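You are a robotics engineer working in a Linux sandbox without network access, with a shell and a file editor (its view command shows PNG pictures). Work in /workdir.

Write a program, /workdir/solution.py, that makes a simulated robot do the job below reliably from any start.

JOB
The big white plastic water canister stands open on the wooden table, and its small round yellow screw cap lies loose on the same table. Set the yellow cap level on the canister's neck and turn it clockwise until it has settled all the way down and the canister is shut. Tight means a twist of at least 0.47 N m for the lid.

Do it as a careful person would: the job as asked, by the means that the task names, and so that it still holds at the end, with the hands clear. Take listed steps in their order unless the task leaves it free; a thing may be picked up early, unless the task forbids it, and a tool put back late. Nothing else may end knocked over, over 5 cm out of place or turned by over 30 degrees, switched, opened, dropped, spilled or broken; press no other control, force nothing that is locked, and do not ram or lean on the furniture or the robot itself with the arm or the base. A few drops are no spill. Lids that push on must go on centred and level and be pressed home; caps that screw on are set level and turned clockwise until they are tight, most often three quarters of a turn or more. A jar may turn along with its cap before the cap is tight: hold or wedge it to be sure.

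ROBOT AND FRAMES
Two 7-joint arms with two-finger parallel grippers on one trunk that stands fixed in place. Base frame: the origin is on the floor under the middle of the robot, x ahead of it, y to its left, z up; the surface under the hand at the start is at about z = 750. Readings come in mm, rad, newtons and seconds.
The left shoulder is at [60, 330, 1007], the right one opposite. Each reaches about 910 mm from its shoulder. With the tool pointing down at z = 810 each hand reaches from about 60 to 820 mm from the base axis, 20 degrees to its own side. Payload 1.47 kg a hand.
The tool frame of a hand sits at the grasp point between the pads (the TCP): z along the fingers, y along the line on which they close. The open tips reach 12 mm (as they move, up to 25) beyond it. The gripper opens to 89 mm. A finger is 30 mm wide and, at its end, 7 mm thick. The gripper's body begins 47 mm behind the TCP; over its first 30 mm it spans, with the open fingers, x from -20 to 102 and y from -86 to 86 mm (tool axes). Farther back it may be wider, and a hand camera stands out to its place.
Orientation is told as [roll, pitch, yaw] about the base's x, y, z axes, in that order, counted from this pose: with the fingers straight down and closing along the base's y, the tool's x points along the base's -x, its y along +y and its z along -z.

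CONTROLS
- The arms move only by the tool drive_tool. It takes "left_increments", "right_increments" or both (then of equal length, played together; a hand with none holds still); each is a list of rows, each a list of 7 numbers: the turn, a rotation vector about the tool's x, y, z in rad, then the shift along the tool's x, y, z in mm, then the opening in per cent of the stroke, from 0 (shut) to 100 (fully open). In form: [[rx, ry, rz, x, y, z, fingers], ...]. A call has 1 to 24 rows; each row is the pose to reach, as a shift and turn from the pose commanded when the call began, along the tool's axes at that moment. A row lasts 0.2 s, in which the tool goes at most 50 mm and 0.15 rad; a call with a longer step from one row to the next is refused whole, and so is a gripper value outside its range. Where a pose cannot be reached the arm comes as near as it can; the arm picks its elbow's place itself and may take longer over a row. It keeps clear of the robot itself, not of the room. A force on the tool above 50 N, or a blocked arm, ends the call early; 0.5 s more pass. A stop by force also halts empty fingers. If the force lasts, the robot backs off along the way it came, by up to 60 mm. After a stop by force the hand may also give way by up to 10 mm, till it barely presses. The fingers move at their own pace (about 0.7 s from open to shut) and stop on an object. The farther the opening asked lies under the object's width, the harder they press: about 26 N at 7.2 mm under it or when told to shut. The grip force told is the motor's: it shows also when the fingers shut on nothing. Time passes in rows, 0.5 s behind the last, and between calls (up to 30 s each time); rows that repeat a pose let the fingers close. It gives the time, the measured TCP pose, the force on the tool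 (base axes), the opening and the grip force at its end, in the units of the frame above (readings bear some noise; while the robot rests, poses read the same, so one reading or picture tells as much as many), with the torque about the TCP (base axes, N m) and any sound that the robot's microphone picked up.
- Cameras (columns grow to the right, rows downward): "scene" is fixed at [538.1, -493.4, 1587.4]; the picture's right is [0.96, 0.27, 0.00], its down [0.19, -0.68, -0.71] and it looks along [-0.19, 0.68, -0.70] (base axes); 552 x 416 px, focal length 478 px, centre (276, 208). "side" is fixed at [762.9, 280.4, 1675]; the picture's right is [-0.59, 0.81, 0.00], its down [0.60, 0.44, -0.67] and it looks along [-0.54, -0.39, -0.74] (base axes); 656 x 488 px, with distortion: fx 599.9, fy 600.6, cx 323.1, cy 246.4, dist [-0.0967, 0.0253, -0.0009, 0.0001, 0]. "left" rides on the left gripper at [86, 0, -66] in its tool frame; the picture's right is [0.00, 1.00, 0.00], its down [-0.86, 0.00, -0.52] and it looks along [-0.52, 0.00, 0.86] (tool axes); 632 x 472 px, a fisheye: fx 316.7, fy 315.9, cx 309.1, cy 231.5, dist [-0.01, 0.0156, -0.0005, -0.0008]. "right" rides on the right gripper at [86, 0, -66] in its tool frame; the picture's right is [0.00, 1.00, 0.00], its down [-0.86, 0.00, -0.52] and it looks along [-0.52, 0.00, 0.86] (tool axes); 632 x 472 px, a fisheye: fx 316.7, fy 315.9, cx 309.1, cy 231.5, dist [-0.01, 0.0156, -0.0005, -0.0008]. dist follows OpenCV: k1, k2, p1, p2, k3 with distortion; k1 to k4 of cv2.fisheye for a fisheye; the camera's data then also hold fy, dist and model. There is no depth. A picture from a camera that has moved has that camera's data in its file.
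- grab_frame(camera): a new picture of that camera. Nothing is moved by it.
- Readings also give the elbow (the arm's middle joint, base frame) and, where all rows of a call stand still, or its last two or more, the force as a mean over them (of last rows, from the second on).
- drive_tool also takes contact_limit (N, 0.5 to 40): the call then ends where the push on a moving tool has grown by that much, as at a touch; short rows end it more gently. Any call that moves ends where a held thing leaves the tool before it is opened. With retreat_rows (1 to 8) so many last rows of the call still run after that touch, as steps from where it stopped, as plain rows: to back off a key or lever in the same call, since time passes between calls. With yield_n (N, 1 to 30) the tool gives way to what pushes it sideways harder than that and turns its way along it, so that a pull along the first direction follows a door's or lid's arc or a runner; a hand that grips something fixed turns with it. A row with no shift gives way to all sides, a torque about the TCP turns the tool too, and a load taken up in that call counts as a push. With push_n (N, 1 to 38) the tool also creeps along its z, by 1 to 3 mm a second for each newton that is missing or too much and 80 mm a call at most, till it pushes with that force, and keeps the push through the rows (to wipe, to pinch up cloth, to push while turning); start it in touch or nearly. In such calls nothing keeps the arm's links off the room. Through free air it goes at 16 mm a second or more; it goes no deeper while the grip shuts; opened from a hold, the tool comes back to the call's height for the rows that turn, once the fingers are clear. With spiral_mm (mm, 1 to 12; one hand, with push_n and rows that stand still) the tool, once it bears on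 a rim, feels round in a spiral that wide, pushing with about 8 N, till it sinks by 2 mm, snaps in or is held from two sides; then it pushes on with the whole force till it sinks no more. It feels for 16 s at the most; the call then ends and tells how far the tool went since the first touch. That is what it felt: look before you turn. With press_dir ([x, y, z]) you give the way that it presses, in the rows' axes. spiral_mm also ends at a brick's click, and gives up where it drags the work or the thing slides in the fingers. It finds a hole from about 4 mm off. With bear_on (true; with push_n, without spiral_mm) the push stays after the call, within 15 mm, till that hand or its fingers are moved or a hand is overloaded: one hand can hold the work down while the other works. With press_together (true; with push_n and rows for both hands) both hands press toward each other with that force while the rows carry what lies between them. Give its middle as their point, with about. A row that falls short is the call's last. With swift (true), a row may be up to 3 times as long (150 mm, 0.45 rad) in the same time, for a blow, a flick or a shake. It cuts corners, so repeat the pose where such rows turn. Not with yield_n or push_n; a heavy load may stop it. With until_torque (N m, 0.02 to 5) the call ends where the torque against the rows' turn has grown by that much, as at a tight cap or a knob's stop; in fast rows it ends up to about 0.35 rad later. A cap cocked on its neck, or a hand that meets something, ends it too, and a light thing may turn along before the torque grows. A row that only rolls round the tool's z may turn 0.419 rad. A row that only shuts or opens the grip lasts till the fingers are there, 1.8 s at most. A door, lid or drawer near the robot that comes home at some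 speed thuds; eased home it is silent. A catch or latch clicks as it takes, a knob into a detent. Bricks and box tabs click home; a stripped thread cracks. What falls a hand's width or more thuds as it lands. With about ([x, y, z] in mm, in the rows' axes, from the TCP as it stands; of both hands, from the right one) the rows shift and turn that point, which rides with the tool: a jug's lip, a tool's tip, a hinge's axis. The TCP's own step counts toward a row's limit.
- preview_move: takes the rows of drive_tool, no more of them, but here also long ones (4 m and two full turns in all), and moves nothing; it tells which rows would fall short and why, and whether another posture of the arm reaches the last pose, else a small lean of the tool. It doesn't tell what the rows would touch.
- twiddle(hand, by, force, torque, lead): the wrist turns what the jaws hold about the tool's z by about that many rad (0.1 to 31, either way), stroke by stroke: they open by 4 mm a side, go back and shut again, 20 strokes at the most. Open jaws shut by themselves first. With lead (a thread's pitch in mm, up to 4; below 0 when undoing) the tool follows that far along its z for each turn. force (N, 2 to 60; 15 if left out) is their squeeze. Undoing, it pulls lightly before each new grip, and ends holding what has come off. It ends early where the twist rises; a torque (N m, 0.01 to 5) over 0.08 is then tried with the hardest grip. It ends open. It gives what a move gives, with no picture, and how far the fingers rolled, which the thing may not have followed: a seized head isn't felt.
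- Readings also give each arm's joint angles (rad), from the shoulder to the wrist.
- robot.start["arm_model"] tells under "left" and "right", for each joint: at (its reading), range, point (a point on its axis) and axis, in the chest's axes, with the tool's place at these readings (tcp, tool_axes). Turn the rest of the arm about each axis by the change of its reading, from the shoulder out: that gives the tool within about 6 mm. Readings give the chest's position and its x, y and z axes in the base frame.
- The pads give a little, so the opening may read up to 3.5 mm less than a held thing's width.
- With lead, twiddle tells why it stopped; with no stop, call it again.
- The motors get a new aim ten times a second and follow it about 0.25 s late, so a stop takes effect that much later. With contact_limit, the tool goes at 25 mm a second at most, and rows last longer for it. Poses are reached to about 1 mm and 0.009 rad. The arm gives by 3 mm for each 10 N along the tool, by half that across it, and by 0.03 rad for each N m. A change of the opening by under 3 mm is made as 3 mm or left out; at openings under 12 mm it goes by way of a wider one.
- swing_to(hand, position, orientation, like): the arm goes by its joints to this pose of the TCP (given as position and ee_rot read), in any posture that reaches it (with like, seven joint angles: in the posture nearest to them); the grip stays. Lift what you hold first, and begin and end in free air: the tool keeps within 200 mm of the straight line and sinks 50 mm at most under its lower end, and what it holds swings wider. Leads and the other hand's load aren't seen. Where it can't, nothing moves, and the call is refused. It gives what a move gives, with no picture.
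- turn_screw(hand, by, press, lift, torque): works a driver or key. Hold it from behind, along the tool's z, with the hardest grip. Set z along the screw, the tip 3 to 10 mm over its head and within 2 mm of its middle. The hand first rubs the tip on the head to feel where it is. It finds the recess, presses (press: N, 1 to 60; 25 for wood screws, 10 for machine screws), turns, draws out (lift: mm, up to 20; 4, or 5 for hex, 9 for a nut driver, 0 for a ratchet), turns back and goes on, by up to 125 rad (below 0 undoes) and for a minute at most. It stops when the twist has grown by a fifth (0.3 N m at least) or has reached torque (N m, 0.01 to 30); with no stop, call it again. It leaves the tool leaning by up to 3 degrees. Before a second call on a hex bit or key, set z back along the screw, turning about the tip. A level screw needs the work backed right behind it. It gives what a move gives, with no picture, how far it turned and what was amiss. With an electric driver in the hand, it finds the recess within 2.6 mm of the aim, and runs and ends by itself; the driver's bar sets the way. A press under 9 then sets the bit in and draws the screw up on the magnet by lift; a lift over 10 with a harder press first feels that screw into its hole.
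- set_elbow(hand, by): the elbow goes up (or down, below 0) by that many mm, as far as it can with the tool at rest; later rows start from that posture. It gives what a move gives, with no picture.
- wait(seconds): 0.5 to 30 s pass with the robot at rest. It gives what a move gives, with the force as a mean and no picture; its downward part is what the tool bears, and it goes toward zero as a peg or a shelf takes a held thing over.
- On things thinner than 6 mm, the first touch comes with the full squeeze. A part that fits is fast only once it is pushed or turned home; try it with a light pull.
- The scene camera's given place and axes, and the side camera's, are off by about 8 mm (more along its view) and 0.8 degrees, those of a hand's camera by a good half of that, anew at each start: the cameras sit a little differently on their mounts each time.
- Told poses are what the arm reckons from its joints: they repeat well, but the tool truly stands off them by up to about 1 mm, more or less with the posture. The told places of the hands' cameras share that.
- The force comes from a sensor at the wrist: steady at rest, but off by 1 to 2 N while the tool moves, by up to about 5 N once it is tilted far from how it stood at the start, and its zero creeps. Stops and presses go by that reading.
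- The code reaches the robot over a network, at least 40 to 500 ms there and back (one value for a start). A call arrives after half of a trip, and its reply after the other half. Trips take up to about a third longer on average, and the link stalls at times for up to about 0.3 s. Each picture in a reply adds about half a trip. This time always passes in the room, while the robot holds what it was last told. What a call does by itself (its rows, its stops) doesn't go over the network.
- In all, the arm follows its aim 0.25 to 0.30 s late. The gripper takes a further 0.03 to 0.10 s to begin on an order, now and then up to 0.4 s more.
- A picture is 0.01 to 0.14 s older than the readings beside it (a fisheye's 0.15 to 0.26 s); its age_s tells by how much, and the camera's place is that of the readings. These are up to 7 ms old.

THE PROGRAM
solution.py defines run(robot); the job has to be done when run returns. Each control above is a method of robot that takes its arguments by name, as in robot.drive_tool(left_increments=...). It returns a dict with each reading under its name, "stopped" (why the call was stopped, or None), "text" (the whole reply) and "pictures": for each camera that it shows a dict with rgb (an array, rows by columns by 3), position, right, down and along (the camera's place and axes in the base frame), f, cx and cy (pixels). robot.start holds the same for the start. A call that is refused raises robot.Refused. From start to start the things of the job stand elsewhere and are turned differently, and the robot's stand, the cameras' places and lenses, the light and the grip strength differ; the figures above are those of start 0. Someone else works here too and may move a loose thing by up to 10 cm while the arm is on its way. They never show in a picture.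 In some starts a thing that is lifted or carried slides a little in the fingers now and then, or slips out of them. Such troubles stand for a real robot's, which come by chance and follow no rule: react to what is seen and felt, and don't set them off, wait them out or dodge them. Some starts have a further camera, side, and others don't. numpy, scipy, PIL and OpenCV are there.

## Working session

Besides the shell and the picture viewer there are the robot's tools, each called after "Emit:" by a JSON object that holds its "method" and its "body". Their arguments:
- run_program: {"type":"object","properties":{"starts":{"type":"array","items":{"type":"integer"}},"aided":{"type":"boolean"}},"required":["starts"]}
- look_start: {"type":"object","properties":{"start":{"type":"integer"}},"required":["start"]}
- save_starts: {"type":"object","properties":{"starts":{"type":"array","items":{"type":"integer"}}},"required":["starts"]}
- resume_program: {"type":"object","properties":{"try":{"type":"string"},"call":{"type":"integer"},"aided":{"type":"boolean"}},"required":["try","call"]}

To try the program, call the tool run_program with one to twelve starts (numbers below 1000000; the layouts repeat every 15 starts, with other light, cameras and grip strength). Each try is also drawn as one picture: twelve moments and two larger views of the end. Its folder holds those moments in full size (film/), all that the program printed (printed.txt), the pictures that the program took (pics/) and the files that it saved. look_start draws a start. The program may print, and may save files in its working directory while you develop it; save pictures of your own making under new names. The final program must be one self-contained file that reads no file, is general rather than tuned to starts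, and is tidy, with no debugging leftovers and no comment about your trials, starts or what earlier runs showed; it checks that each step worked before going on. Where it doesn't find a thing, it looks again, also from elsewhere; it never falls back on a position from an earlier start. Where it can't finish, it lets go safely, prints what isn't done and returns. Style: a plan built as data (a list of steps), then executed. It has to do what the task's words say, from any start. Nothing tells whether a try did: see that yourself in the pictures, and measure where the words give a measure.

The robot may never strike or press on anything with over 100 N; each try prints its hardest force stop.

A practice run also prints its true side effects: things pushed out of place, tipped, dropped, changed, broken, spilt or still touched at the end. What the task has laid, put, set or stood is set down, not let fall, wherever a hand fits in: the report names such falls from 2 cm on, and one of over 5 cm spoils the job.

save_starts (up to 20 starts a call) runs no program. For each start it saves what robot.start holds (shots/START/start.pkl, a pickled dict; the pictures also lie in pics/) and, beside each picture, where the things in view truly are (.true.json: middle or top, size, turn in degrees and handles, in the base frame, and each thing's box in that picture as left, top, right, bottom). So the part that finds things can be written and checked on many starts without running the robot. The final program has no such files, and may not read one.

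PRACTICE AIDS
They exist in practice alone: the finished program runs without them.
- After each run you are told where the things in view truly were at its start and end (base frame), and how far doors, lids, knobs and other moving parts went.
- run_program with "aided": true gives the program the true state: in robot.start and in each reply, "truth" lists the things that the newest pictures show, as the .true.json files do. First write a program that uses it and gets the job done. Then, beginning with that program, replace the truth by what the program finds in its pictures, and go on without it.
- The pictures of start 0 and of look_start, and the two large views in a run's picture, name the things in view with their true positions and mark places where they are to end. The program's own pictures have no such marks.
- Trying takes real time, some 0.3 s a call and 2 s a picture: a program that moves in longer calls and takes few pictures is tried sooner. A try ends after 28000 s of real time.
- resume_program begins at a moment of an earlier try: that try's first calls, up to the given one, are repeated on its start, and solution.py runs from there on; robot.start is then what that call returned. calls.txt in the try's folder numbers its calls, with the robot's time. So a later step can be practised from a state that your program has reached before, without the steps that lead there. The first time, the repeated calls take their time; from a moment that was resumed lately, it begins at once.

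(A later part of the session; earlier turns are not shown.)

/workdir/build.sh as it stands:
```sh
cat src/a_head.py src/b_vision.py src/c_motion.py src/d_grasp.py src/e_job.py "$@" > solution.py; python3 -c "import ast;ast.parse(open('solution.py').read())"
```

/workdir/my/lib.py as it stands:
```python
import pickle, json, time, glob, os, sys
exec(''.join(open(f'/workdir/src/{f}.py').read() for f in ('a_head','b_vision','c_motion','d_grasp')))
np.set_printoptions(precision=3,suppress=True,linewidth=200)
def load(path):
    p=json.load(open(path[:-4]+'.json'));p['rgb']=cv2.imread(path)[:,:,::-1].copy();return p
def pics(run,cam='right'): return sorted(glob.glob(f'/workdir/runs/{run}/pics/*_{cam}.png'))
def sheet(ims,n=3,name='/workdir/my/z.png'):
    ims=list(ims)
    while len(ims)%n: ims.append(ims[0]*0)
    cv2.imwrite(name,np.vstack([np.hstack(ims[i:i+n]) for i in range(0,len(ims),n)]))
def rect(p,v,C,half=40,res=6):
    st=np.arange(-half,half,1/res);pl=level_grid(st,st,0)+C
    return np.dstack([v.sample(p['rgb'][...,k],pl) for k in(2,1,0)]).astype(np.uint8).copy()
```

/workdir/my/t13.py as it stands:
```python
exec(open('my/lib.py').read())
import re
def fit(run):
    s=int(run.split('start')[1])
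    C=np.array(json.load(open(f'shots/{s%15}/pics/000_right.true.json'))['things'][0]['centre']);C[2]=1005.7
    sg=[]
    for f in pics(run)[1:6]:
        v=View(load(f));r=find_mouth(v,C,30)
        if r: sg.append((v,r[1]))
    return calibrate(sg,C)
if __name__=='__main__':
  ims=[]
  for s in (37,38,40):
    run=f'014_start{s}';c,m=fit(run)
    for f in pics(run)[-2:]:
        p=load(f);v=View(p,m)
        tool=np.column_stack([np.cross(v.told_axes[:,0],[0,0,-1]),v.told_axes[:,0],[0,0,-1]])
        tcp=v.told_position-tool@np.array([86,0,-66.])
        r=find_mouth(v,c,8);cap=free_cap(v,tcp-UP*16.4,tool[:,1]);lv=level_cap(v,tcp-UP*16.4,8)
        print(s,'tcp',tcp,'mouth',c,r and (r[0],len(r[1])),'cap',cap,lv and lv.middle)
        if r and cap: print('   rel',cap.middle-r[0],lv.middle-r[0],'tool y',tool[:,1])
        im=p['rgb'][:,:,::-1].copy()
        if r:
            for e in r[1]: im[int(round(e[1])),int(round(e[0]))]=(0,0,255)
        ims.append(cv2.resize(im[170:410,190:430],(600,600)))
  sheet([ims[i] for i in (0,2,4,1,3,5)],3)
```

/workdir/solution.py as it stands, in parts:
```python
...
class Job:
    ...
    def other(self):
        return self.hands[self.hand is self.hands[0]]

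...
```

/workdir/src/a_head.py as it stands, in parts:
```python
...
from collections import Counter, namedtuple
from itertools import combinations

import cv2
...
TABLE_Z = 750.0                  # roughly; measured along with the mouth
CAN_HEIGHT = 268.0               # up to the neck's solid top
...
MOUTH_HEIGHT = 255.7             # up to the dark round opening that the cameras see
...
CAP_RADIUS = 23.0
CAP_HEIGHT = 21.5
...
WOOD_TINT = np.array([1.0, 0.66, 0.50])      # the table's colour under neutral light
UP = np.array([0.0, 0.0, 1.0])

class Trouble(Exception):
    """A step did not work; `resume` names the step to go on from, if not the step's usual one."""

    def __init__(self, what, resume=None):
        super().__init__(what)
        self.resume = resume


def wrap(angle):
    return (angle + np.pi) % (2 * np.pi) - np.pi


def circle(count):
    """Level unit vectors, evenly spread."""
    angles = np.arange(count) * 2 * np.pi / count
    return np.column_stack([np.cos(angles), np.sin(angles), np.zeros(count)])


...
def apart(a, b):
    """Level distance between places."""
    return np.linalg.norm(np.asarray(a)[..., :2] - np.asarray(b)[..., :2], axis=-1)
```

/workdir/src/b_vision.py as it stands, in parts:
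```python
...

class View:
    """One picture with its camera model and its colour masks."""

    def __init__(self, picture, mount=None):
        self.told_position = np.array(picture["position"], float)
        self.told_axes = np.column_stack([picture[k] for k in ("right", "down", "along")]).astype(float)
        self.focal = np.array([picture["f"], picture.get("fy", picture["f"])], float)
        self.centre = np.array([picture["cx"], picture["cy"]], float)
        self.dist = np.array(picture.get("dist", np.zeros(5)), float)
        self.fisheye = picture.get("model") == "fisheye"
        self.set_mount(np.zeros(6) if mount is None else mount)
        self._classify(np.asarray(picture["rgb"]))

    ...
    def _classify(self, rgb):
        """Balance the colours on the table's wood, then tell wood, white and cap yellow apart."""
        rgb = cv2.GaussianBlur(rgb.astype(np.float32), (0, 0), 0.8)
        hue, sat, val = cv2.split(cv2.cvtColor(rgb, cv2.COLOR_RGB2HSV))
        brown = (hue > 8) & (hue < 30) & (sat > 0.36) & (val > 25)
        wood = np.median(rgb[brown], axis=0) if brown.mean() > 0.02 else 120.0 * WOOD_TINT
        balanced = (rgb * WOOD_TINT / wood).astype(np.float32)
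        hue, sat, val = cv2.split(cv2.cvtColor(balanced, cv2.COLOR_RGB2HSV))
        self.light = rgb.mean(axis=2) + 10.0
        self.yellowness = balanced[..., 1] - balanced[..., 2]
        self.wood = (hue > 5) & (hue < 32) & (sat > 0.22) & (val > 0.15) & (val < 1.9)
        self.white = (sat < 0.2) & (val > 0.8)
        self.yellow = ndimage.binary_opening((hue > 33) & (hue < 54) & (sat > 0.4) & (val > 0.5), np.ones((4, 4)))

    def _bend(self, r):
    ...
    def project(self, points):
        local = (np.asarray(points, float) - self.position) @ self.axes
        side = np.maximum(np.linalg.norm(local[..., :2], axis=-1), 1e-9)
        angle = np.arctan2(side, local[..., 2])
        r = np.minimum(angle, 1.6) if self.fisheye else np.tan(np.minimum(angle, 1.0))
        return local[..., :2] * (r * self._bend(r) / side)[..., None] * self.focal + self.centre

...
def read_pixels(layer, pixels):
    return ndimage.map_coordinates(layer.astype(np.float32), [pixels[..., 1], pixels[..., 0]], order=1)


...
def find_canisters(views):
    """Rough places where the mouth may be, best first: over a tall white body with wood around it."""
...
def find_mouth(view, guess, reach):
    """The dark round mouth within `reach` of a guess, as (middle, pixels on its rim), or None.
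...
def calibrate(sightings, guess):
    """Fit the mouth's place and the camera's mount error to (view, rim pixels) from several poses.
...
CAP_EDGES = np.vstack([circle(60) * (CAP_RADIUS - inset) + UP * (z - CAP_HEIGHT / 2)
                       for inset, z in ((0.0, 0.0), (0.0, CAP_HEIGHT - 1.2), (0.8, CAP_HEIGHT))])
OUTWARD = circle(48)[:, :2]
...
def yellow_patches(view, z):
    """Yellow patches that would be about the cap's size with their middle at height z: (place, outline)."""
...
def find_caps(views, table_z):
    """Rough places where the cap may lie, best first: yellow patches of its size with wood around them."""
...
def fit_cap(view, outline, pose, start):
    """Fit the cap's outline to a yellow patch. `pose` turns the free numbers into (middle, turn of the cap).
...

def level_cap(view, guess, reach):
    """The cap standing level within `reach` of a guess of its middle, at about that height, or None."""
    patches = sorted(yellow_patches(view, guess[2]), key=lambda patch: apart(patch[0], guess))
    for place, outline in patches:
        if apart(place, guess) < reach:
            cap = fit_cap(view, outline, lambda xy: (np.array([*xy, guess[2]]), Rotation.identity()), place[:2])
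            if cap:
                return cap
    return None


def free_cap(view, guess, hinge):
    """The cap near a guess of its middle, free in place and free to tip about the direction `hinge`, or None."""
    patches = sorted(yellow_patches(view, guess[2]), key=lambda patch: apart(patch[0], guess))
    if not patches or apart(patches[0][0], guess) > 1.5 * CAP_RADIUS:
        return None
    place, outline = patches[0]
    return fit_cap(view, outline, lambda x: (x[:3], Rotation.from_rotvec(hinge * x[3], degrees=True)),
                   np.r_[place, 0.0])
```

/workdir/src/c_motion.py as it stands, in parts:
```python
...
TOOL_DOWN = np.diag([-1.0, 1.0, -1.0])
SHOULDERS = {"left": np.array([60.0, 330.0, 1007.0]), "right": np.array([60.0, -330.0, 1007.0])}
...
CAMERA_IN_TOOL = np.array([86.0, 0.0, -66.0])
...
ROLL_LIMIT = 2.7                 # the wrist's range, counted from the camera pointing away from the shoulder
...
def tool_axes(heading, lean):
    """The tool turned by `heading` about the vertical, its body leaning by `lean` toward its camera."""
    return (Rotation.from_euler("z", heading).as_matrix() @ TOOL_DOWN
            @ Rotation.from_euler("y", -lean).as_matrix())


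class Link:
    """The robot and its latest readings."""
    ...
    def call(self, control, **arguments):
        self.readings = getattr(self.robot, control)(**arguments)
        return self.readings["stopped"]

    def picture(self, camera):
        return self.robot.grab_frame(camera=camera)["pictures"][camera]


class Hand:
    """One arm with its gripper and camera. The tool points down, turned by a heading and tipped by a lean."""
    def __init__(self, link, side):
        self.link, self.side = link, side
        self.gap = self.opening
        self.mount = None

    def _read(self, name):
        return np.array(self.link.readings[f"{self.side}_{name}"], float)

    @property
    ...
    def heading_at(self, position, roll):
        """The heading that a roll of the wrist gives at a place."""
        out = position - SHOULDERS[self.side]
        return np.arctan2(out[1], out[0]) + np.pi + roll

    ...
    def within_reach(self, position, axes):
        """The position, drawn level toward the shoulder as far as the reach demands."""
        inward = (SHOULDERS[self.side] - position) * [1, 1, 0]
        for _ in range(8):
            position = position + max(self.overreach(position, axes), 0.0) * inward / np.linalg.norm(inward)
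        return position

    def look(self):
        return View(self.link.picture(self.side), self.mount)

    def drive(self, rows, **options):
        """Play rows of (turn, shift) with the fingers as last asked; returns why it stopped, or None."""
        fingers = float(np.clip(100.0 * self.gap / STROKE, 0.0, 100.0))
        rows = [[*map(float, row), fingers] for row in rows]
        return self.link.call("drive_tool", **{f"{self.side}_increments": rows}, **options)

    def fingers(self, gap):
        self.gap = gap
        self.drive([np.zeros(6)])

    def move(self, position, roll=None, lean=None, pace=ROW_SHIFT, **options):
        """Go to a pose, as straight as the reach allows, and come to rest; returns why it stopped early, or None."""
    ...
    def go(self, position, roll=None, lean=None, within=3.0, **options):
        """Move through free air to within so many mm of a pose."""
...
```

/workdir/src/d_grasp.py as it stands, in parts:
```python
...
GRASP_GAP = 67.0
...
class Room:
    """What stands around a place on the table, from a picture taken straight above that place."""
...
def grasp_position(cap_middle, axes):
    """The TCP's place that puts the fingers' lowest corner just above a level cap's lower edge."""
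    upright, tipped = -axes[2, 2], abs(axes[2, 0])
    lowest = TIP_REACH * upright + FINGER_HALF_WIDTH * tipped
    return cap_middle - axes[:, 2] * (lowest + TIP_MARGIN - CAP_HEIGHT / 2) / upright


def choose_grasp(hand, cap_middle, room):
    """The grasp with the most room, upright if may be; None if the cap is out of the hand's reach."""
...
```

```bash
cd /workdir && grep -h "cam \[" runs/015_start40/printed.txt; echo; grep -h "cam \[" runs/015_start32/printed.txt
```

```text
     cam [ 85.8    1.35 -66.53] [-31.05   0.03  89.96] [ 421.4  -13.6 1125.5] [   0.2   40.4 -242.3]
     cam [ 87.22   1.14 -65.99] [-31.17   0.01  89.98] [ 433.5   50.2 1129.5] [  0.1  29.5 273.5]
     cam [ 87.47   0.78 -66.05] [-31.14  -0.04  90.04] [ 466.    28.  1066.2] [  0.2   0.4 227.1]
     cam [ 85.53   1.69 -66.35] [-31.12   0.09  90.11] [ 462.8   29.4 1065.7] [  -0.2    0.3 -241.7]
     cam [ 85.24  -0.51 -66.07] [-31.21  -0.08  90.04] [ 466.4   30.4 1065.9] [  0.2  -0.2 -81.7]
     cam [ 86.2    1.13 -66.7 ] [-31.13   0.05  89.96] [ 393.3 -193.3 1093.2] [  -0.2   29.7 -274.9]
     cam [ 85.23   0.94 -66.25] [-31.18   0.03  89.99] [ 460.8 -170.2  838.5] [   0.4   -0.3 -216.1]
     cam [ 85.49   0.88 -66.28] [-31.2    0.05  89.96] [ 459.1 -171.3  777.9] [  -0.4   -0.2 -216.1]
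     cam [ 85.49   0.88 -66.18] [-31.2    0.04  89.96] [ 459.1 -171.3  778. ] [  -0.4   -0.2 -216.1]
     cam [ 86.39  -1.33 -66.3 ] [-31.11  -0.01  90.07] [ 464.6   30.5 1070.2] [-0.4  0.  -1.7]
     cam [ 85.99  -1.36 -66.  ] [-31.16  -0.01  90.  ] [ 463.1   30.6 1041.8] [-0.2  0.  -0.5]
     cam [ 87.79   1.   -66.09] [-31.16   0.01  90.05] [ 463.5   31.8 1037.4] [ -0.2   0.7 237. ]
     cam [ 87.64  -0.24 -66.22] [-31.09   0.08  90.03] [ 464.2   30.8 1064.2] [  1.9   0.  180.5]

     cam [ 85.85  -0.37 -66.63] [-31.21  -0.12  89.99] [ 481.1   27.7 1125.4] [  -0.3   40.  -243.8]
     cam [ 85.72   0.65 -66.54] [-31.22  -0.08  89.9 ] [ 476.1   72.2 1129.7] [  0.2  30.  271. ]
     cam [ 85.96   0.71 -66.27] [-31.24   0.1   89.86] [ 511.3   58.  1065.7] [ -0.2   0.5 225.1]
     cam [ 85.61  -0.47 -66.13] [-31.21  -0.14  89.93] [ 510.    60.3 1065.7] [  -0.2    0.2 -242.8]
     cam [ 87.03  -1.17 -66.22] [-31.08  -0.05  89.94] [ 509.8   53.1 1065.9] [ -0.2   0.2 -83.8]
     cam [ 85.4   -0.02 -66.56] [-31.18  -0.04  89.98] [ 449.4 -188.4 1091.7] [  -0.4   29.8 -279.1]
     cam [ 86.09  -0.94 -66.13] [-31.14  -0.1   89.96] [ 509.2 -171.   837. ] [  -0.2   -0.5 -160.1]
     cam [ 85.84  -1.18 -66.17] [-31.06  -0.06  89.91] [ 508.9 -170.4  777.5] [   0.     0.5 -160.1]
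     cam [ 85.83  -1.15 -66.17] [-31.06  -0.17  89.91] [ 509.  -170.4  777.6] [   0.2    0.5 -160.1]
     cam [ 87.16  -0.56 -65.93] [-31.04   0.06  90.  ] [ 512.6   58.  1069.4] [ 0.   0.2 -3.4]
     cam [ 87.55  -0.33 -66.  ] [-31.08   0.08  89.98] [ 512.8   56.3 1039.9] [-0.4  0.  -3.5]
     cam [ 86.12   0.79 -66.15] [-31.29  -0.    90.01] [ 513.1   56.6 1036.6] [  0.2   0.4 234.9]
     cam [ 86.42   0.8  -66.17] [-31.16   0.17  89.92] [ 513.4   56.7 1062.9] [  1.2  -0.2 177.8]
```

```bash
cd /workdir && cat > my/t15.py <<'E'
exec(open('my/t13.py').read().split("if __name__")[0])
def debug_fit(p,v,guess):
    place,outline=sorted(yellow_patches(v,guess[2]),key=lambda q:apart(q[0],guess))[0]
    def extremes(x):
        px=v.project(np.r_[x,guess[2]]+CAP_EDGES);return px[(px@OUTWARD.T).argmax(axis=0)]
    x=least_squares(lambda x:(extremes(x)*OUTWARD).sum(1)-(outline@OUTWARD.T).max(0)-.5,place[:2],loss='soft_l1',f_scale=.5).x
    K=4;c=v.project(guess).astype(int)-90
    im=cv2.resize(np.clip(p['rgb'][c[1]:c[1]+180,c[0]:c[0]+180,::-1]*1.6,0,255).astype(np.uint8),None,fx=K,fy=K,interpolation=cv2.INTER_CUBIC)
    span=5
    spokes=extremes(x)[:,None]+OUTWARD[:,None]*np.arange(-span,span+.1,.2)[:,None]
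    fall=read_pixels(v.yellowness,spokes-OUTWARD[:,None])-read_pixels(v.yellowness,spokes+OUTWARD[:,None])
    edge=spokes[np.arange(48),fall.argmax(1)]
    print(x,fall.max(1).round(2),((edge-extremes(x))*OUTWARD).sum(1).round(1))
    for e in extremes(x): cv2.circle(im,tuple(((e-c+.5)*K).astype(int)),2,(255,0,0),-1)
    for e in edge: cv2.circle(im,tuple(((e-c+.5)*K).astype(int)),2,(0,0,255),-1)
    cv2.polylines(im,[((outline-c+.5)*K).astype(np.int32)],True,(0,255,0),1)
    return im
run='014_start5';c,m=fit(run)
f=pics(run)[8];p=load(f);v=View(p,m);g=np.array([459.1,31.7,761.5])
ims=[debug_fit(p,v,g)]
run='014_start42';c,m=fit(run)
f=pics(run)[-1];p=load(f);v=View(p,m);g=np.array([451.7,34,1011])
ims.append(debug_fit(p,v,g))
sheet(ims,2)
E
python3 my/t15.py
```

```text
[458.983  31.007] [0.14 0.14 0.15 0.15 0.15 0.17 0.2  0.23 0.26 0.3  0.36 0.4  0.37 0.38 0.42 0.37 0.33 0.29 0.26 0.24 0.2  0.16 0.17 0.15 0.16 0.09 0.09 0.1  0.09 0.09 0.08 0.08 0.13 0.11 0.14 0.12 0.16 0.12 0.13
 0.13 0.15 0.14 0.14 0.14 0.16 0.16 0.16 0.16] [-2.8 -2.8 -3.  -2.4 -2.  -1.4 -1.8 -1.6 -1.6 -1.2 -0.6 -0.2 -0.4 -0.2 -0.4 -0.2 -0.4 -0.4 -0.4 -0.6 -0.6 -2.  -2.  -2.4 -2.6  1.4  1.4  1.4  1.2  1.2  0.4  0.4 -0.4 -0.8 -1.  -1.4 -0.8 -1.6 -1.4
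 -1.4 -1.  -1.2 -0.8 -0.8 -0.6 -0.2  0.   0. ]
[452.59   32.894] [0.47 0.5  0.45 0.47 0.42 0.42 0.4  0.36 0.36 0.31 0.31 0.28 0.32 0.32 0.34 0.32 0.33 0.3  0.34 0.35 0.33 0.35 0.39 0.4  0.41 0.36 0.16 0.15 0.16 0.18 0.2  0.2  0.21 0.19 0.21 0.18 0.2  0.19 0.2
 0.17 0.19 0.18 0.18 0.16 0.14 0.14 0.16 0.46] [-0.2 -0.6 -0.4  0.   0.2  0.6  0.6  1.   1.   1.4  1.   1.   1.6  1.   1.   0.8  0.6  0.6  0.4  0.4 -0.2 -1.2 -1.  -1.  -1.6 -1.4  0.   0.2 -0.8 -1.  -1.  -1.2 -1.4 -1.2 -1.8 -1.8 -1.4 -1.  -1.4
 -1.2 -0.8 -0.6 -0.4  0.   0.   0.6  0.8 -1. ]
```

View /workdir/my/z.png

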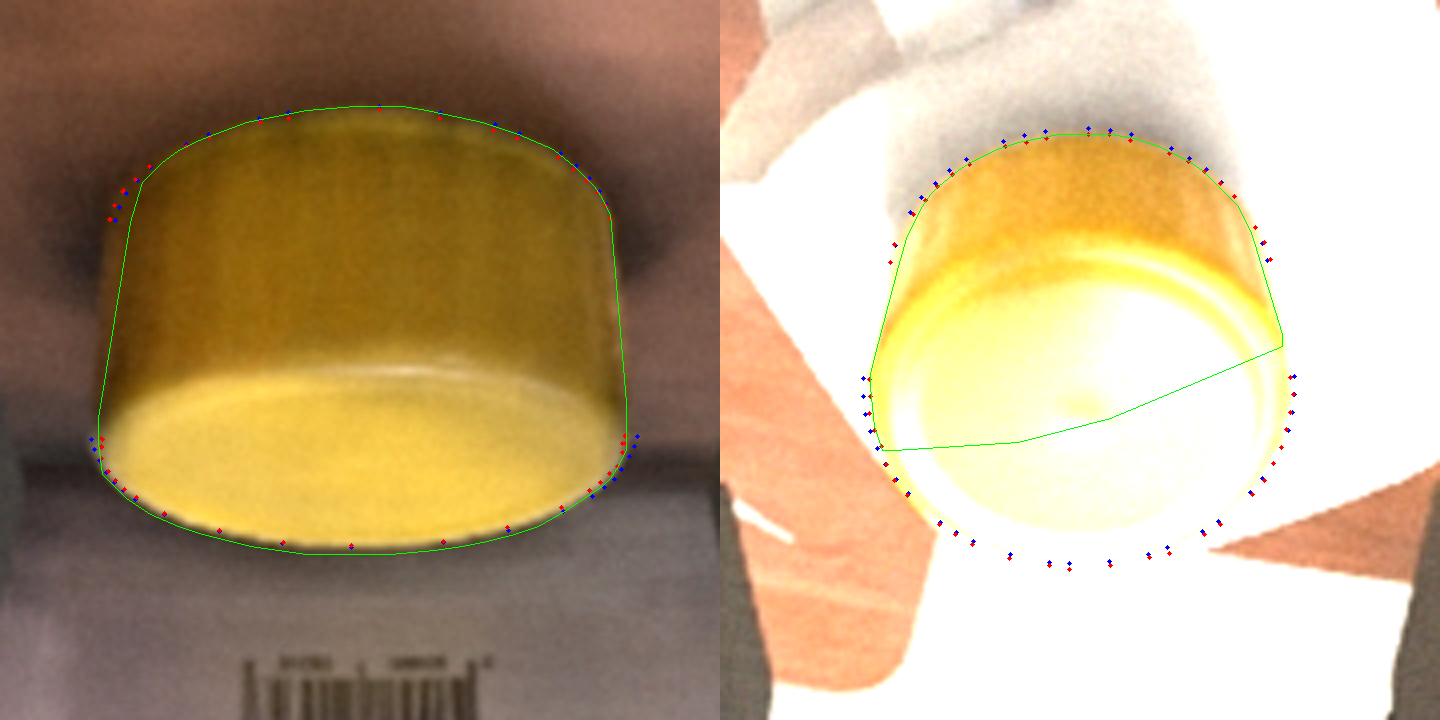

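```bash
cd /workdir && cat > my/t16.py <<'E'
exec(open('my/lib.py').read())
for run in ('014_start42','014_start32','012_start0','014_start33','014_start36'):
    p=load(pics(run)[-1]);v=View(p)
    rgb=cv2.GaussianBlur(p['rgb'].astype(np.float32),(0,0),.8)
    hue,sat,val=cv2.split(cv2.cvtColor(rgb,cv2.COLOR_RGB2HSV))
    brown=(hue>8)&(hue<30)&(sat>.36)&(val>25);wood=np.median(rgb[brown],axis=0)
    bal=(rgb*WOOD_TINT/wood).astype(np.float32);H=cv2.cvtColor(bal,cv2.COLOR_RGB2HSV)
    ys,xs=np.nonzero(v.yellow[200:330,250:370]);cx=int(xs.mean())+250;y0=ys.min()+200
    print(run,wood)
    for y in range(y0-20,y0+125,12): print('   ',y,p['rgb'][y,cx+10],H[y,cx+10],v.yellow[y,cx+10])
E
python3 my/t16.py
```

```text
014_start42 [151.343  98.676  73.263]
    180 [159 149 139] [31.187  0.097  1.042] False
    192 [120 111 103] [24.67   0.118  0.796] False
    204 [142 103  31] [38.938  0.769  0.946] True
    216 [151 106  28] [38.909  0.802  1.004] True
    228 [199 161  75] [41.528  0.616  1.318] True
    240 [226 189 124] [38.421  0.429  1.503] True
    252 [255 218 152] [38.968  0.39   1.677] False
    264 [255 221 122] [45.025  0.508  1.678] True
    276 [255 251 162] [59.553  0.34   1.682] False
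    288 [254 252 149] [60.31   0.398  1.683] False
    300 [255 255 247] [84.887  0.032  1.705] False
    312 [219 210 196] [37.86  0.08  1.46] False
    324 [219 210 199] [37.847  0.069  1.453] False
014_start32 [135.388  84.608  62.491]
    188 [176 161 155] [20.668  0.047  1.293] False
    200 [140 127 120] [24.816  0.073  1.041] False
    212 [149 102  29] [38.701  0.78   1.11 ] True
    224 [160 111  32] [39.782  0.786  1.181] True
    236 [193 143  48] [42.132  0.729  1.429] True
    248 [229 183 112] [40.126  0.48   1.684] True
    260 [238 191 118] [39.997  0.461  1.761] True
    272 [249 199 113] [41.441  0.511  1.83 ] True
    284 [254 202 111] [42.167  0.526  1.876] True
    296 [255 227 116] [52.673  0.509  1.882] True
    308 [254 245 159] [63.83   0.329  1.915] False
    320 [215 199 185] [37.671  0.068  1.581] False
    332 [205 191 178] [41.407  0.062  1.519] False
012_start0 [145.923  98.823  76.431]
    182 [190 185 181] [28.906  0.091  1.301] False
    194 [138 132 128] [25.479  0.114  0.943] False
    206 [150 112  43] [37.491  0.725  1.03 ] True
    218 [164 123  46] [37.843  0.732  1.127] True
    230 [195 155  74] [39.196  0.642  1.334] True
    242 [228 192 125] [37.78   0.48   1.558] True
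    254 [252 214 143] [37.622  0.457  1.729] True
    266 [252 224 134] [43.813  0.492  1.735] True
    278 [255 250 142] [54.272  0.468  1.745] False
    290 [253 254 128] [57.24   0.514  1.741] False
    302 [255 255 203] [53.865  0.247  1.744] False
    314 [222 217 209] [34.02   0.104  1.523] False
    326 [218 216 206] [37.224  0.102  1.494] False
014_start33 [107.379  67.879  47.629]
    180 [146 138 126] [26.12   0.034  1.372] False
    192 [107  96  87] [15.728  0.085  0.982] False
    204 [119  82  29] [37.355  0.726  1.108] True
    216 [125  86  26] [37.919  0.764  1.158] True
    228 [151 114  44] [40.905  0.654  1.425] True
    240 [181 149  97] [38.574  0.396  1.691] False
    252 [196 159 104] [37.806  0.399  1.821] False
    264 [205 167 103] [39.242  0.435  1.917] True
    276 [230 188  99] [43.002  0.514  2.139] True
    288 [235 191  89] [44.05   0.573  2.204] True
    300 [227 190 107] [43.559  0.443  2.104] False
    312 [180 169 155] [29.602  0.028  1.677] False
    324 [183 174 160] [27.259  0.017  1.701] False
014_start36 [126.086  88.845  69.714]
    180 [150 157 158] [32.756  0.052  1.191] False
    192 [107 111 109] [38.426  0.079  0.849] False
    204 [129 101  40] [37.893  0.724  1.029] True
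    216 [140 109  38] [38.622  0.754  1.108] True
    228 [150 129  57] [41.76   0.663  1.196] True
    240 [160 138  67] [41.606  0.621  1.269] True
    252 [189 169 103] [40.545  0.507  1.498] True
    264 [208 187 118] [40.296  0.484  1.663] True
    276 [235 217 134] [43.099  0.482  1.859] True
    288 [240 227 136] [46.21   0.489  1.902] True
    300 [245 250 230] [43.166  0.175  1.942] False
    312 [197 207 203] [44.159  0.067  1.566] False
    324 [196 205 202] [42.046  0.065  1.555] False
```

```bash
cd /workdir && python3 - <<'E'
s=open('src/b_vision.py').read()
s=s.replace('''        self.told_axes = np.column_stack([picture[k] for k in ("right", "down", "along")]).astype(float)
''','''        self.told_axes = camera_axes(picture)
''')
s=s.replace('''class View:''','''def camera_axes(picture):
    return np.column_stack([picture[name] for name in ("right", "down", "along")]).astype(float)


class View:''')
s=s.replace('''        self.yellow = ndimage.binary_opening((hue > 33) & (hue < 54) & (sat > 0.4) & (val > 0.5), np.ones((4, 4)))
''','''        plain = (hue < 54) & (sat > 0.33) & (val > 0.35)
        glaring = (hue < 68) & (sat > 0.2) & (sat < 0.56) & (rgb[..., 0] > 240)
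        self.yellow = ndimage.binary_opening((hue > 33) & (plain | glaring), np.ones((4, 4)))
''')
a=s.index('def level_cap');
s=s[:a]+'''def level_cap(view, guess, reach):
    """The cap standing level within `reach` of a guess of its middle, at about that height, or None."""
    for place, outline in sorted(yellow_patches(view, guess[2]), key=lambda patch: apart(patch[0], guess)):
        if apart(place, guess) < reach + CAP_RADIUS:
            cap = fit_cap(view, outline, lambda xy: (np.array([*xy, guess[2]]), Rotation.identity()), place[:2])
            if cap and apart(cap.middle, guess) < reach:
                return cap
    return None


def free_cap(view, guess, hinge):
    """The cap near a guess of its middle, free in place and free to tip about the direction `hinge`, or None."""
    patches = sorted(yellow_patches(view, guess[2]), key=lambda patch: apart(patch[0], guess))
    if not patches or apart(patches[0][0], guess) > 1.5 * CAP_RADIUS:
        return None
    place, outline = patches[0]
    return fit_cap(view, outline, lambda x: (x[:3], Rotation.from_rotvec(hinge * x[3], degrees=True)),
                   np.r_[place, 0.0])
'''
open('src/b_vision.py','w').write(s)

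s=open('src/a_head.py').read()
a=s.index('class Trouble');b=s.index('def wrap')
s=s[:a]+'''class Trouble(Exception):
    """A step did not work."""


'''+s[b:]
s=s.replace("from itertools import combinations\n","from enum import IntEnum\nfrom itertools import combinations\n")
open('src/a_head.py','w').write(s)

s=open('src/c_motion.py').read()
s=s.replace('''        self.readings = getattr(self.robot, control)(**arguments)
        return self.readings["stopped"]

    def picture(self, camera):
        return self.robot.grab_frame(camera=camera)["pictures"][camera]
''','''        """Use a control; returns why it stopped early, or None."""
        try:
            self.readings = getattr(self.robot, control)(**arguments)
        except self.robot.Refused as refusal:
            raise Trouble(f"{control} was refused: {refusal}") from refusal
        return self.readings["stopped"]

    def picture(self, camera):
        self.call("grab_frame", camera=camera)
        return self.readings["pictures"][camera]
''')
s=s.replace('''        self.mount = None

''','''        self.mount = None
        picture = link.readings["pictures"][side]
        self.lens_offset = (np.array(picture["position"]) - self.position) @ camera_axes(picture)

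''')
s=s.replace('''        return View(self.link.picture(self.side), self.mount)
''','''        """A new picture, its camera placed from the tool's reading, so that sights and moves share their errors."""
        picture = self.link.picture(self.side)
        return View(dict(picture, position=self.position + camera_axes(picture) @ self.lens_offset), self.mount)
''')
open('src/c_motion.py','w').write(s)
E
cat > src/e_job.py <<'E'


# ---------------------------------------------------------------- the job

AIMED_TWIST = 0.60               # 0.47 is tight; the rest is a margin for the sensor's error
SURE_TWIST = 0.52                # enough, where the fingers slip before the aim is reached
SNUG_TWIST = 0.2
HOLD_DOWN = 8.0                  # the push that keeps the canister from turning along
SEAT_DEPTH = 16.0                # how far the cap slips over the neck before the thread takes it
LEAST_TURN = 3.0                 # a cap that binds sooner is not running on its thread
REGRIP_GAP = 62.0
FIRST_ROLL = 2.4                 # strokes begin here and turn the roll down

# (roll, lean, distance from the mouth) of the views that measure the mouth and the camera's mount.
FAR_VIEW = (0.0, -0.4, 130.0)
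MOUTH_VIEWS = ((-1.2, -0.3, 130.0), (-1.6, 0.0, 60.0), (0.0, 0.0, 60.0), (1.6, 0.0, 60.0))
LOOKOUTS = ((430.0, -120.0), (430.0, 80.0), (520.0, -330.0))


class Stage(IntEnum):
    """How far the cap has got."""
    LOST, FOUND, HELD, SEATED, SNUG, TIGHT, DONE = range(7)


class Job:
    """The steps of the job, and what they have found out so far. The right hand works, the left one keeps clear."""

    def __init__(self, robot):
        self.link = Link(robot)
        self.hand, self.other = Hand(self.link, "right"), Hand(self.link, "left")
        self.views = [View(robot.start["pictures"][side]) for side in ("right", "left")]
        self.looks = 0
        self.mouth = None
        self.first_sighting = None
        self.stage = Stage.LOST
        self.cap = None
        self.grasp = None
        self.turned = 0.0

    @property
    def table_z(self):
        return TABLE_Z if self.hand.mount is None else self.mouth_z - MOUTH_HEIGHT

    @property
    def travel_z(self):
        """A height of the TCP at which a held cap clears the neck."""
        return self.table_z + CAN_HEIGHT + 52.0

    @property
    def grips_cap(self):
        return abs(self.hand.opening - 2 * CAP_RADIUS) < 4.5 and self.hand.gap == 0

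    def rise(self):
        here = self.hand.position
        if here[2] < self.travel_z - 3:
            self.hand.go(np.r_[here[:2], self.travel_z], within=8.0)

    def park(self, hand):
        place = SHOULDERS[hand.side] * [1, 1.1, 1] + [250.0, 0.0, 240.0]
        if np.linalg.norm(hand.position - place) > 20:
            hand.go(place, np.clip(hand.roll, -ROLL_LIMIT, ROLL_LIMIT), 0.0, within=10.0)

    def view_mouth(self, roll, lean, distance):
        axes = tool_axes(self.hand.heading_at(self.mouth, roll), lean)
        self.rise()
        self.hand.go(self.hand.within_reach(self.mouth - axes[:, 2] * distance, axes), roll, lean)
        return self.hand.look()

    def view_from_above(self, place, height=430.0):
        hand, lean = self.hand, -0.3
        axes = tool_axes(hand.heading_at(np.r_[place[:2], 0.0], 0.0), lean)
        self.rise()
        hand.go(hand.within_reach(np.r_[place[:2], self.table_z + height] - axes @ CAMERA_IN_TOOL, axes), 0.0, lean)
        return hand.look()

    def survey(self):
        """Views of the table: those at hand if there are any, else new ones from the next lookout."""
        if not self.views:
            self.views = [self.view_from_above(LOOKOUTS[self.looks % len(LOOKOUTS)], 540.0), self.other.look()]
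            self.looks += 1
        return self.views

    def regroup(self):
        """After a trouble: forget the old views, let go of what cannot be lifted, and get the hand up."""
        self.views = []
        if self.stage == Stage.HELD and not self.grips_cap:
            self.stage = Stage.LOST
        if self.stage != Stage.HELD:
            self.hand.fingers(max(GRASP_GAP, self.hand.opening))
        self.rise()

    # ---- steps

    def find_canister(self):
        self.park(self.other)
        for guess in find_canisters(self.survey())[:2]:
            self.mouth = np.r_[guess[:2], self.table_z + MOUTH_HEIGHT]
            view = self.view_mouth(*FAR_VIEW)
            found = find_mouth(view, self.mouth, 110.0)
            note("far view", guess, found and found[0])
            self.mouth = found and found[0]
            if found:
                self.first_sighting = view, found[1]
                return
        raise Trouble("the canister's open mouth is not in sight")

    def calibrate_camera(self):
        sightings = [self.first_sighting]
        for pose in MOUTH_VIEWS:
            view = self.view_mouth(*pose)
            found = find_mouth(view, self.mouth, 30.0)
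            if found:
                sightings.append((view, found[1]))
        fit = calibrate(sightings, self.mouth)
        if fit is None:
            self.mouth = None
            raise Trouble("the views of the mouth disagree")
        self.mouth, self.hand.mount = fit
        self.mouth_z = self.mouth[2]
        note("mouth", self.mouth, "mount", self.hand.mount, len(sightings))
        self.views += [view for view, _ in sightings]

    def locate_cap(self):
        for guess in find_caps(self.survey(), self.table_z)[:3]:
            for _ in range(3):
                view = self.view_from_above(guess)
                cap = level_cap(view, guess, 160.0)
                note("overhead", guess, cap)
                if cap is None:
                    break
                if apart(cap.middle, guess) < 30:
                    self.cap = cap.middle
                    self.grasp = choose_grasp(self.hand, self.cap, Room(view, self.cap, self.mouth, self.table_z))
                    note("grasp", self.grasp)
                    if self.grasp is None:
                        raise Trouble("the cap is out of reach")
                    self.stage = Stage.FOUND
                    return
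                guess = cap.middle
        raise Trouble("the cap is not in sight")

    def pick_cap(self):
        hand, (position, roll, lean) = self.hand, self.grasp
        self.stage, self.views = Stage.LOST, []
        hand.gap = GRASP_GAP
        hand.go(np.r_[position[:2], self.travel_z], roll, lean)
        for height, reach in ((60.0, 10.0), (0.0, 5.0)):
            hand.go(position + UP * height, roll, lean, within=1.5, contact_limit=6.0)
            cap = level_cap(hand.look(), self.cap, reach)
            note("cap seen", cap and cap.middle)
            if cap is None:
                raise Trouble("the cap has been moved")
            self.cap = cap.middle
            position = grasp_position(self.cap, hand.axes)
        if np.linalg.norm(position - hand.position) > 1.5:
            hand.go(position, roll, lean, within=1.5, contact_limit=6.0)
        hand.fingers(0.0)
        if not self.grips_cap:
            raise Trouble(f"the fingers shut to {hand.opening:.0f} mm, which is not the cap's width")
        view = hand.look()
        level, free = level_cap(view, self.cap, 8.0), free_cap(view, self.cap, hand.axes[:, 1])
        if level is None or free is None:
            raise Trouble("the cap does not sit well between the fingers")
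        self.held_middle = hand.axes.T @ (level.middle - hand.position)
        self.held_bias = hand.axes.T @ (free.middle - level.middle)
        self.tip_bias = np.cross(UP, free.axis) @ hand.axes[:, 1]
        note("held", self.held_middle, self.held_bias, np.degrees(self.tip_bias), self.link.readings["right_finger_force"])
        self.stage = Stage.HELD
        self.rise()

    def cap_in_hand(self, view):
        """The held cap's middle in the tool's axes, and the angle by which it is off level."""
        hand = self.hand
        cap = free_cap(view, hand.position + hand.axes @ self.held_middle, hand.axes[:, 1])
        if cap is None or not self.grips_cap:
            raise Trouble("the cap is not seen between the fingers")
        middle = hand.axes.T @ (cap.middle - hand.position) - self.held_bias
        return middle, np.cross(UP, cap.axis) @ hand.axes[:, 1] - self.tip_bias

    def seat_cap(self):
        hand, lean = self.hand, self.grasp.lean
        axes = tool_axes(hand.heading_at(self.mouth, FIRST_ROLL), lean)
        hand.go(np.r_[(self.mouth - axes @ self.held_middle)[:2], self.travel_z], FIRST_ROLL, lean, within=1.5)
        view = hand.look()
        middle, tip = self.cap_in_hand(view)
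        found = find_mouth(view, self.mouth, 8.0)
        note("in hand", middle, np.degrees(tip), "mouth", found and (found[0] - self.mouth, len(found[1])))
        if found is None:
            self.mouth = None
            raise Trouble("the canister has been moved")
        on_rim = np.r_[self.mouth[:2], self.table_z + CAN_HEIGHT + CAP_HEIGHT / 2] - hand.axes @ middle
        hand.go(on_rim + UP * 5.0, FIRST_ROLL, lean, within=0.5)
        stopped = hand.move(on_rim - UP * (SEAT_DEPTH + 8), FIRST_ROLL, lean, pace=2.0, contact_limit=4.0)
        note("seated", hand.position - on_rim, self.link.readings["right_contact_force"])
        middle, tip = self.cap_in_hand(hand.look())
        cap = hand.position + hand.axes @ middle
        depth = self.table_z + CAN_HEIGHT + CAP_HEIGHT / 2 - cap[2]
        note("   in hand", middle, np.degrees(tip), "depth", depth)
        if depth < SEAT_DEPTH - 5:
            raise Trouble("the cap did not slip over the neck")
        self.cap = np.r_[self.mouth[:2], cap[2]]
        self.stage = Stage.SEATED

    def regrip(self, roll):
        hand = self.hand
        hand.fingers(REGRIP_GAP)
        position = grasp_position(self.cap, TOOL_DOWN)
        hand.go(position + UP * 10, roll, 0.0)
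        view = hand.look()
        free = free_cap(view, self.cap, hand.axes[:, 1])
        note("regrip", free and (free.middle - self.cap, free.axis))
        hand.go(position, roll, 0.0, within=0.5, contact_limit=6.0)
        zero = hand.twist
        hand.fingers(0.0)
        note("   ", hand.opening, self.link.readings["right_contact_force"], self.link.readings["right_finger_force"])
        if not self.grips_cap:
            raise Trouble(f"the fingers shut to {hand.opening:.0f} mm, which is not the cap's width")
        return zero

    def run_down(self):
        hand = self.hand
        for _ in range(4):
            self.regrip(FIRST_ROLL)
            for _ in range(2):
                roll, z = hand.roll, hand.position[2]
                stopped = hand.drive([[0, 0, 0.1 * row, 0, 0, 0] for row in range(1, 25)],
                                     push_n=4.0, until_torque=SNUG_TWIST)
                self.turned += wrap(roll - hand.roll)
                self.cap[2] += hand.position[2] - z
                note("stroke", self.turned, hand.position - self.cap, self.link.readings["right_contact_force"], hand.twist)
                if stopped:
                    self.stage = Stage.SNUG
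                    return
        raise Trouble("the cap turns without getting tight")

    def tighten(self):
        hand = self.hand
        zero = self.regrip(np.clip(hand.roll, -1.5, FIRST_ROLL))
        twists = []
        while len(twists) < 2 or min(twists[-2:]) < AIMED_TWIST and len(twists) < 12:
            hand.drive([[0, 0, 0.03, 0, 0, 0]] * 4, push_n=HOLD_DOWN)
            twists.append(hand.twist - zero)
        note("twists", np.array(twists))
        if np.mean(twists[-2:]) < SURE_TWIST:
            raise Trouble(f"the twist reached only {max(twists):.2f} N m")
        self.stage = Stage.TIGHT

    def withdraw(self):
        hand = self.hand
        hand.fingers(REGRIP_GAP)
        self.rise()
        free = free_cap(hand.look(), self.cap, hand.axes[:, 1])
        note("end", free and (free.middle - self.cap, free.axis), self.cap - self.mouth)
        self.park(hand)
        self.stage = Stage.DONE


Step = namedtuple("Step", "aim action reached tries")
PLAN = [
    Step("find the canister", Job.find_canister, lambda job: job.mouth is not None, 5),
    Step("measure its mouth", Job.calibrate_camera, lambda job: job.hand.mount is not None, 3),
    Step("find the cap", Job.locate_cap, lambda job: job.stage >= Stage.FOUND, 3),
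    Step("pick the cap up", Job.pick_cap, lambda job: job.stage >= Stage.HELD, 4),
    Step("set the cap on the neck", Job.seat_cap, lambda job: job.stage >= Stage.SEATED, 4),
    Step("screw the cap down", Job.run_down, lambda job: job.stage >= Stage.SNUG, 2),
    Step("tighten the cap", Job.tighten, lambda job: job.stage >= Stage.TIGHT, 2),
    Step("take the hands away", Job.withdraw, lambda job: job.stage >= Stage.DONE, 2),
]


def run(robot):
    job = Job(robot)
    failures = Counter()
    while todo := [step for step in PLAN if not step.reached(job)]:
        step = todo[0]
        try:
            step.action(job)
        except Trouble as trouble:
            failures[step.aim] += 1
            print(f"Could not {step.aim}: {trouble}.")
            if failures[step.aim] >= step.tries:
                print("Not done: " + ", ".join(step.aim for step in todo) + ".")
                return
            job.regroup()
E
cat > my/dbg.py <<'E'


# ---- development only
np.set_printoptions(precision=2, suppress=True, linewidth=250)
_link = None
def note(*a):
    with open("log.txt", "a") as f:
        print(f"{_link.readings['time_s']:6.1f}", *[round(float(x), 2) if isinstance(x, (float, np.floating)) else x for x in a], file=f)
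_init = Link.__init__
def _new_init(self, robot):
    global _link
    _init(self, robot); _link = self
Link.__init__ = _new_init
_call = Link.call
def _new_call(self, control, **arguments):
    r = _call(self, control, **arguments)
    if r: note("     stop:", r[:150])
    for line in self.readings["text"].splitlines():
        if "sound" in line or "heard" in line: note("     ", line[:150])
    return r
Link.call = _new_call
_print = print
def print(*a, **k):
    _print(*a, **k)
    if "file" not in k: note("PRINT", *a)
E
sh build.sh my/dbg.py
```

```text
(no output)
```

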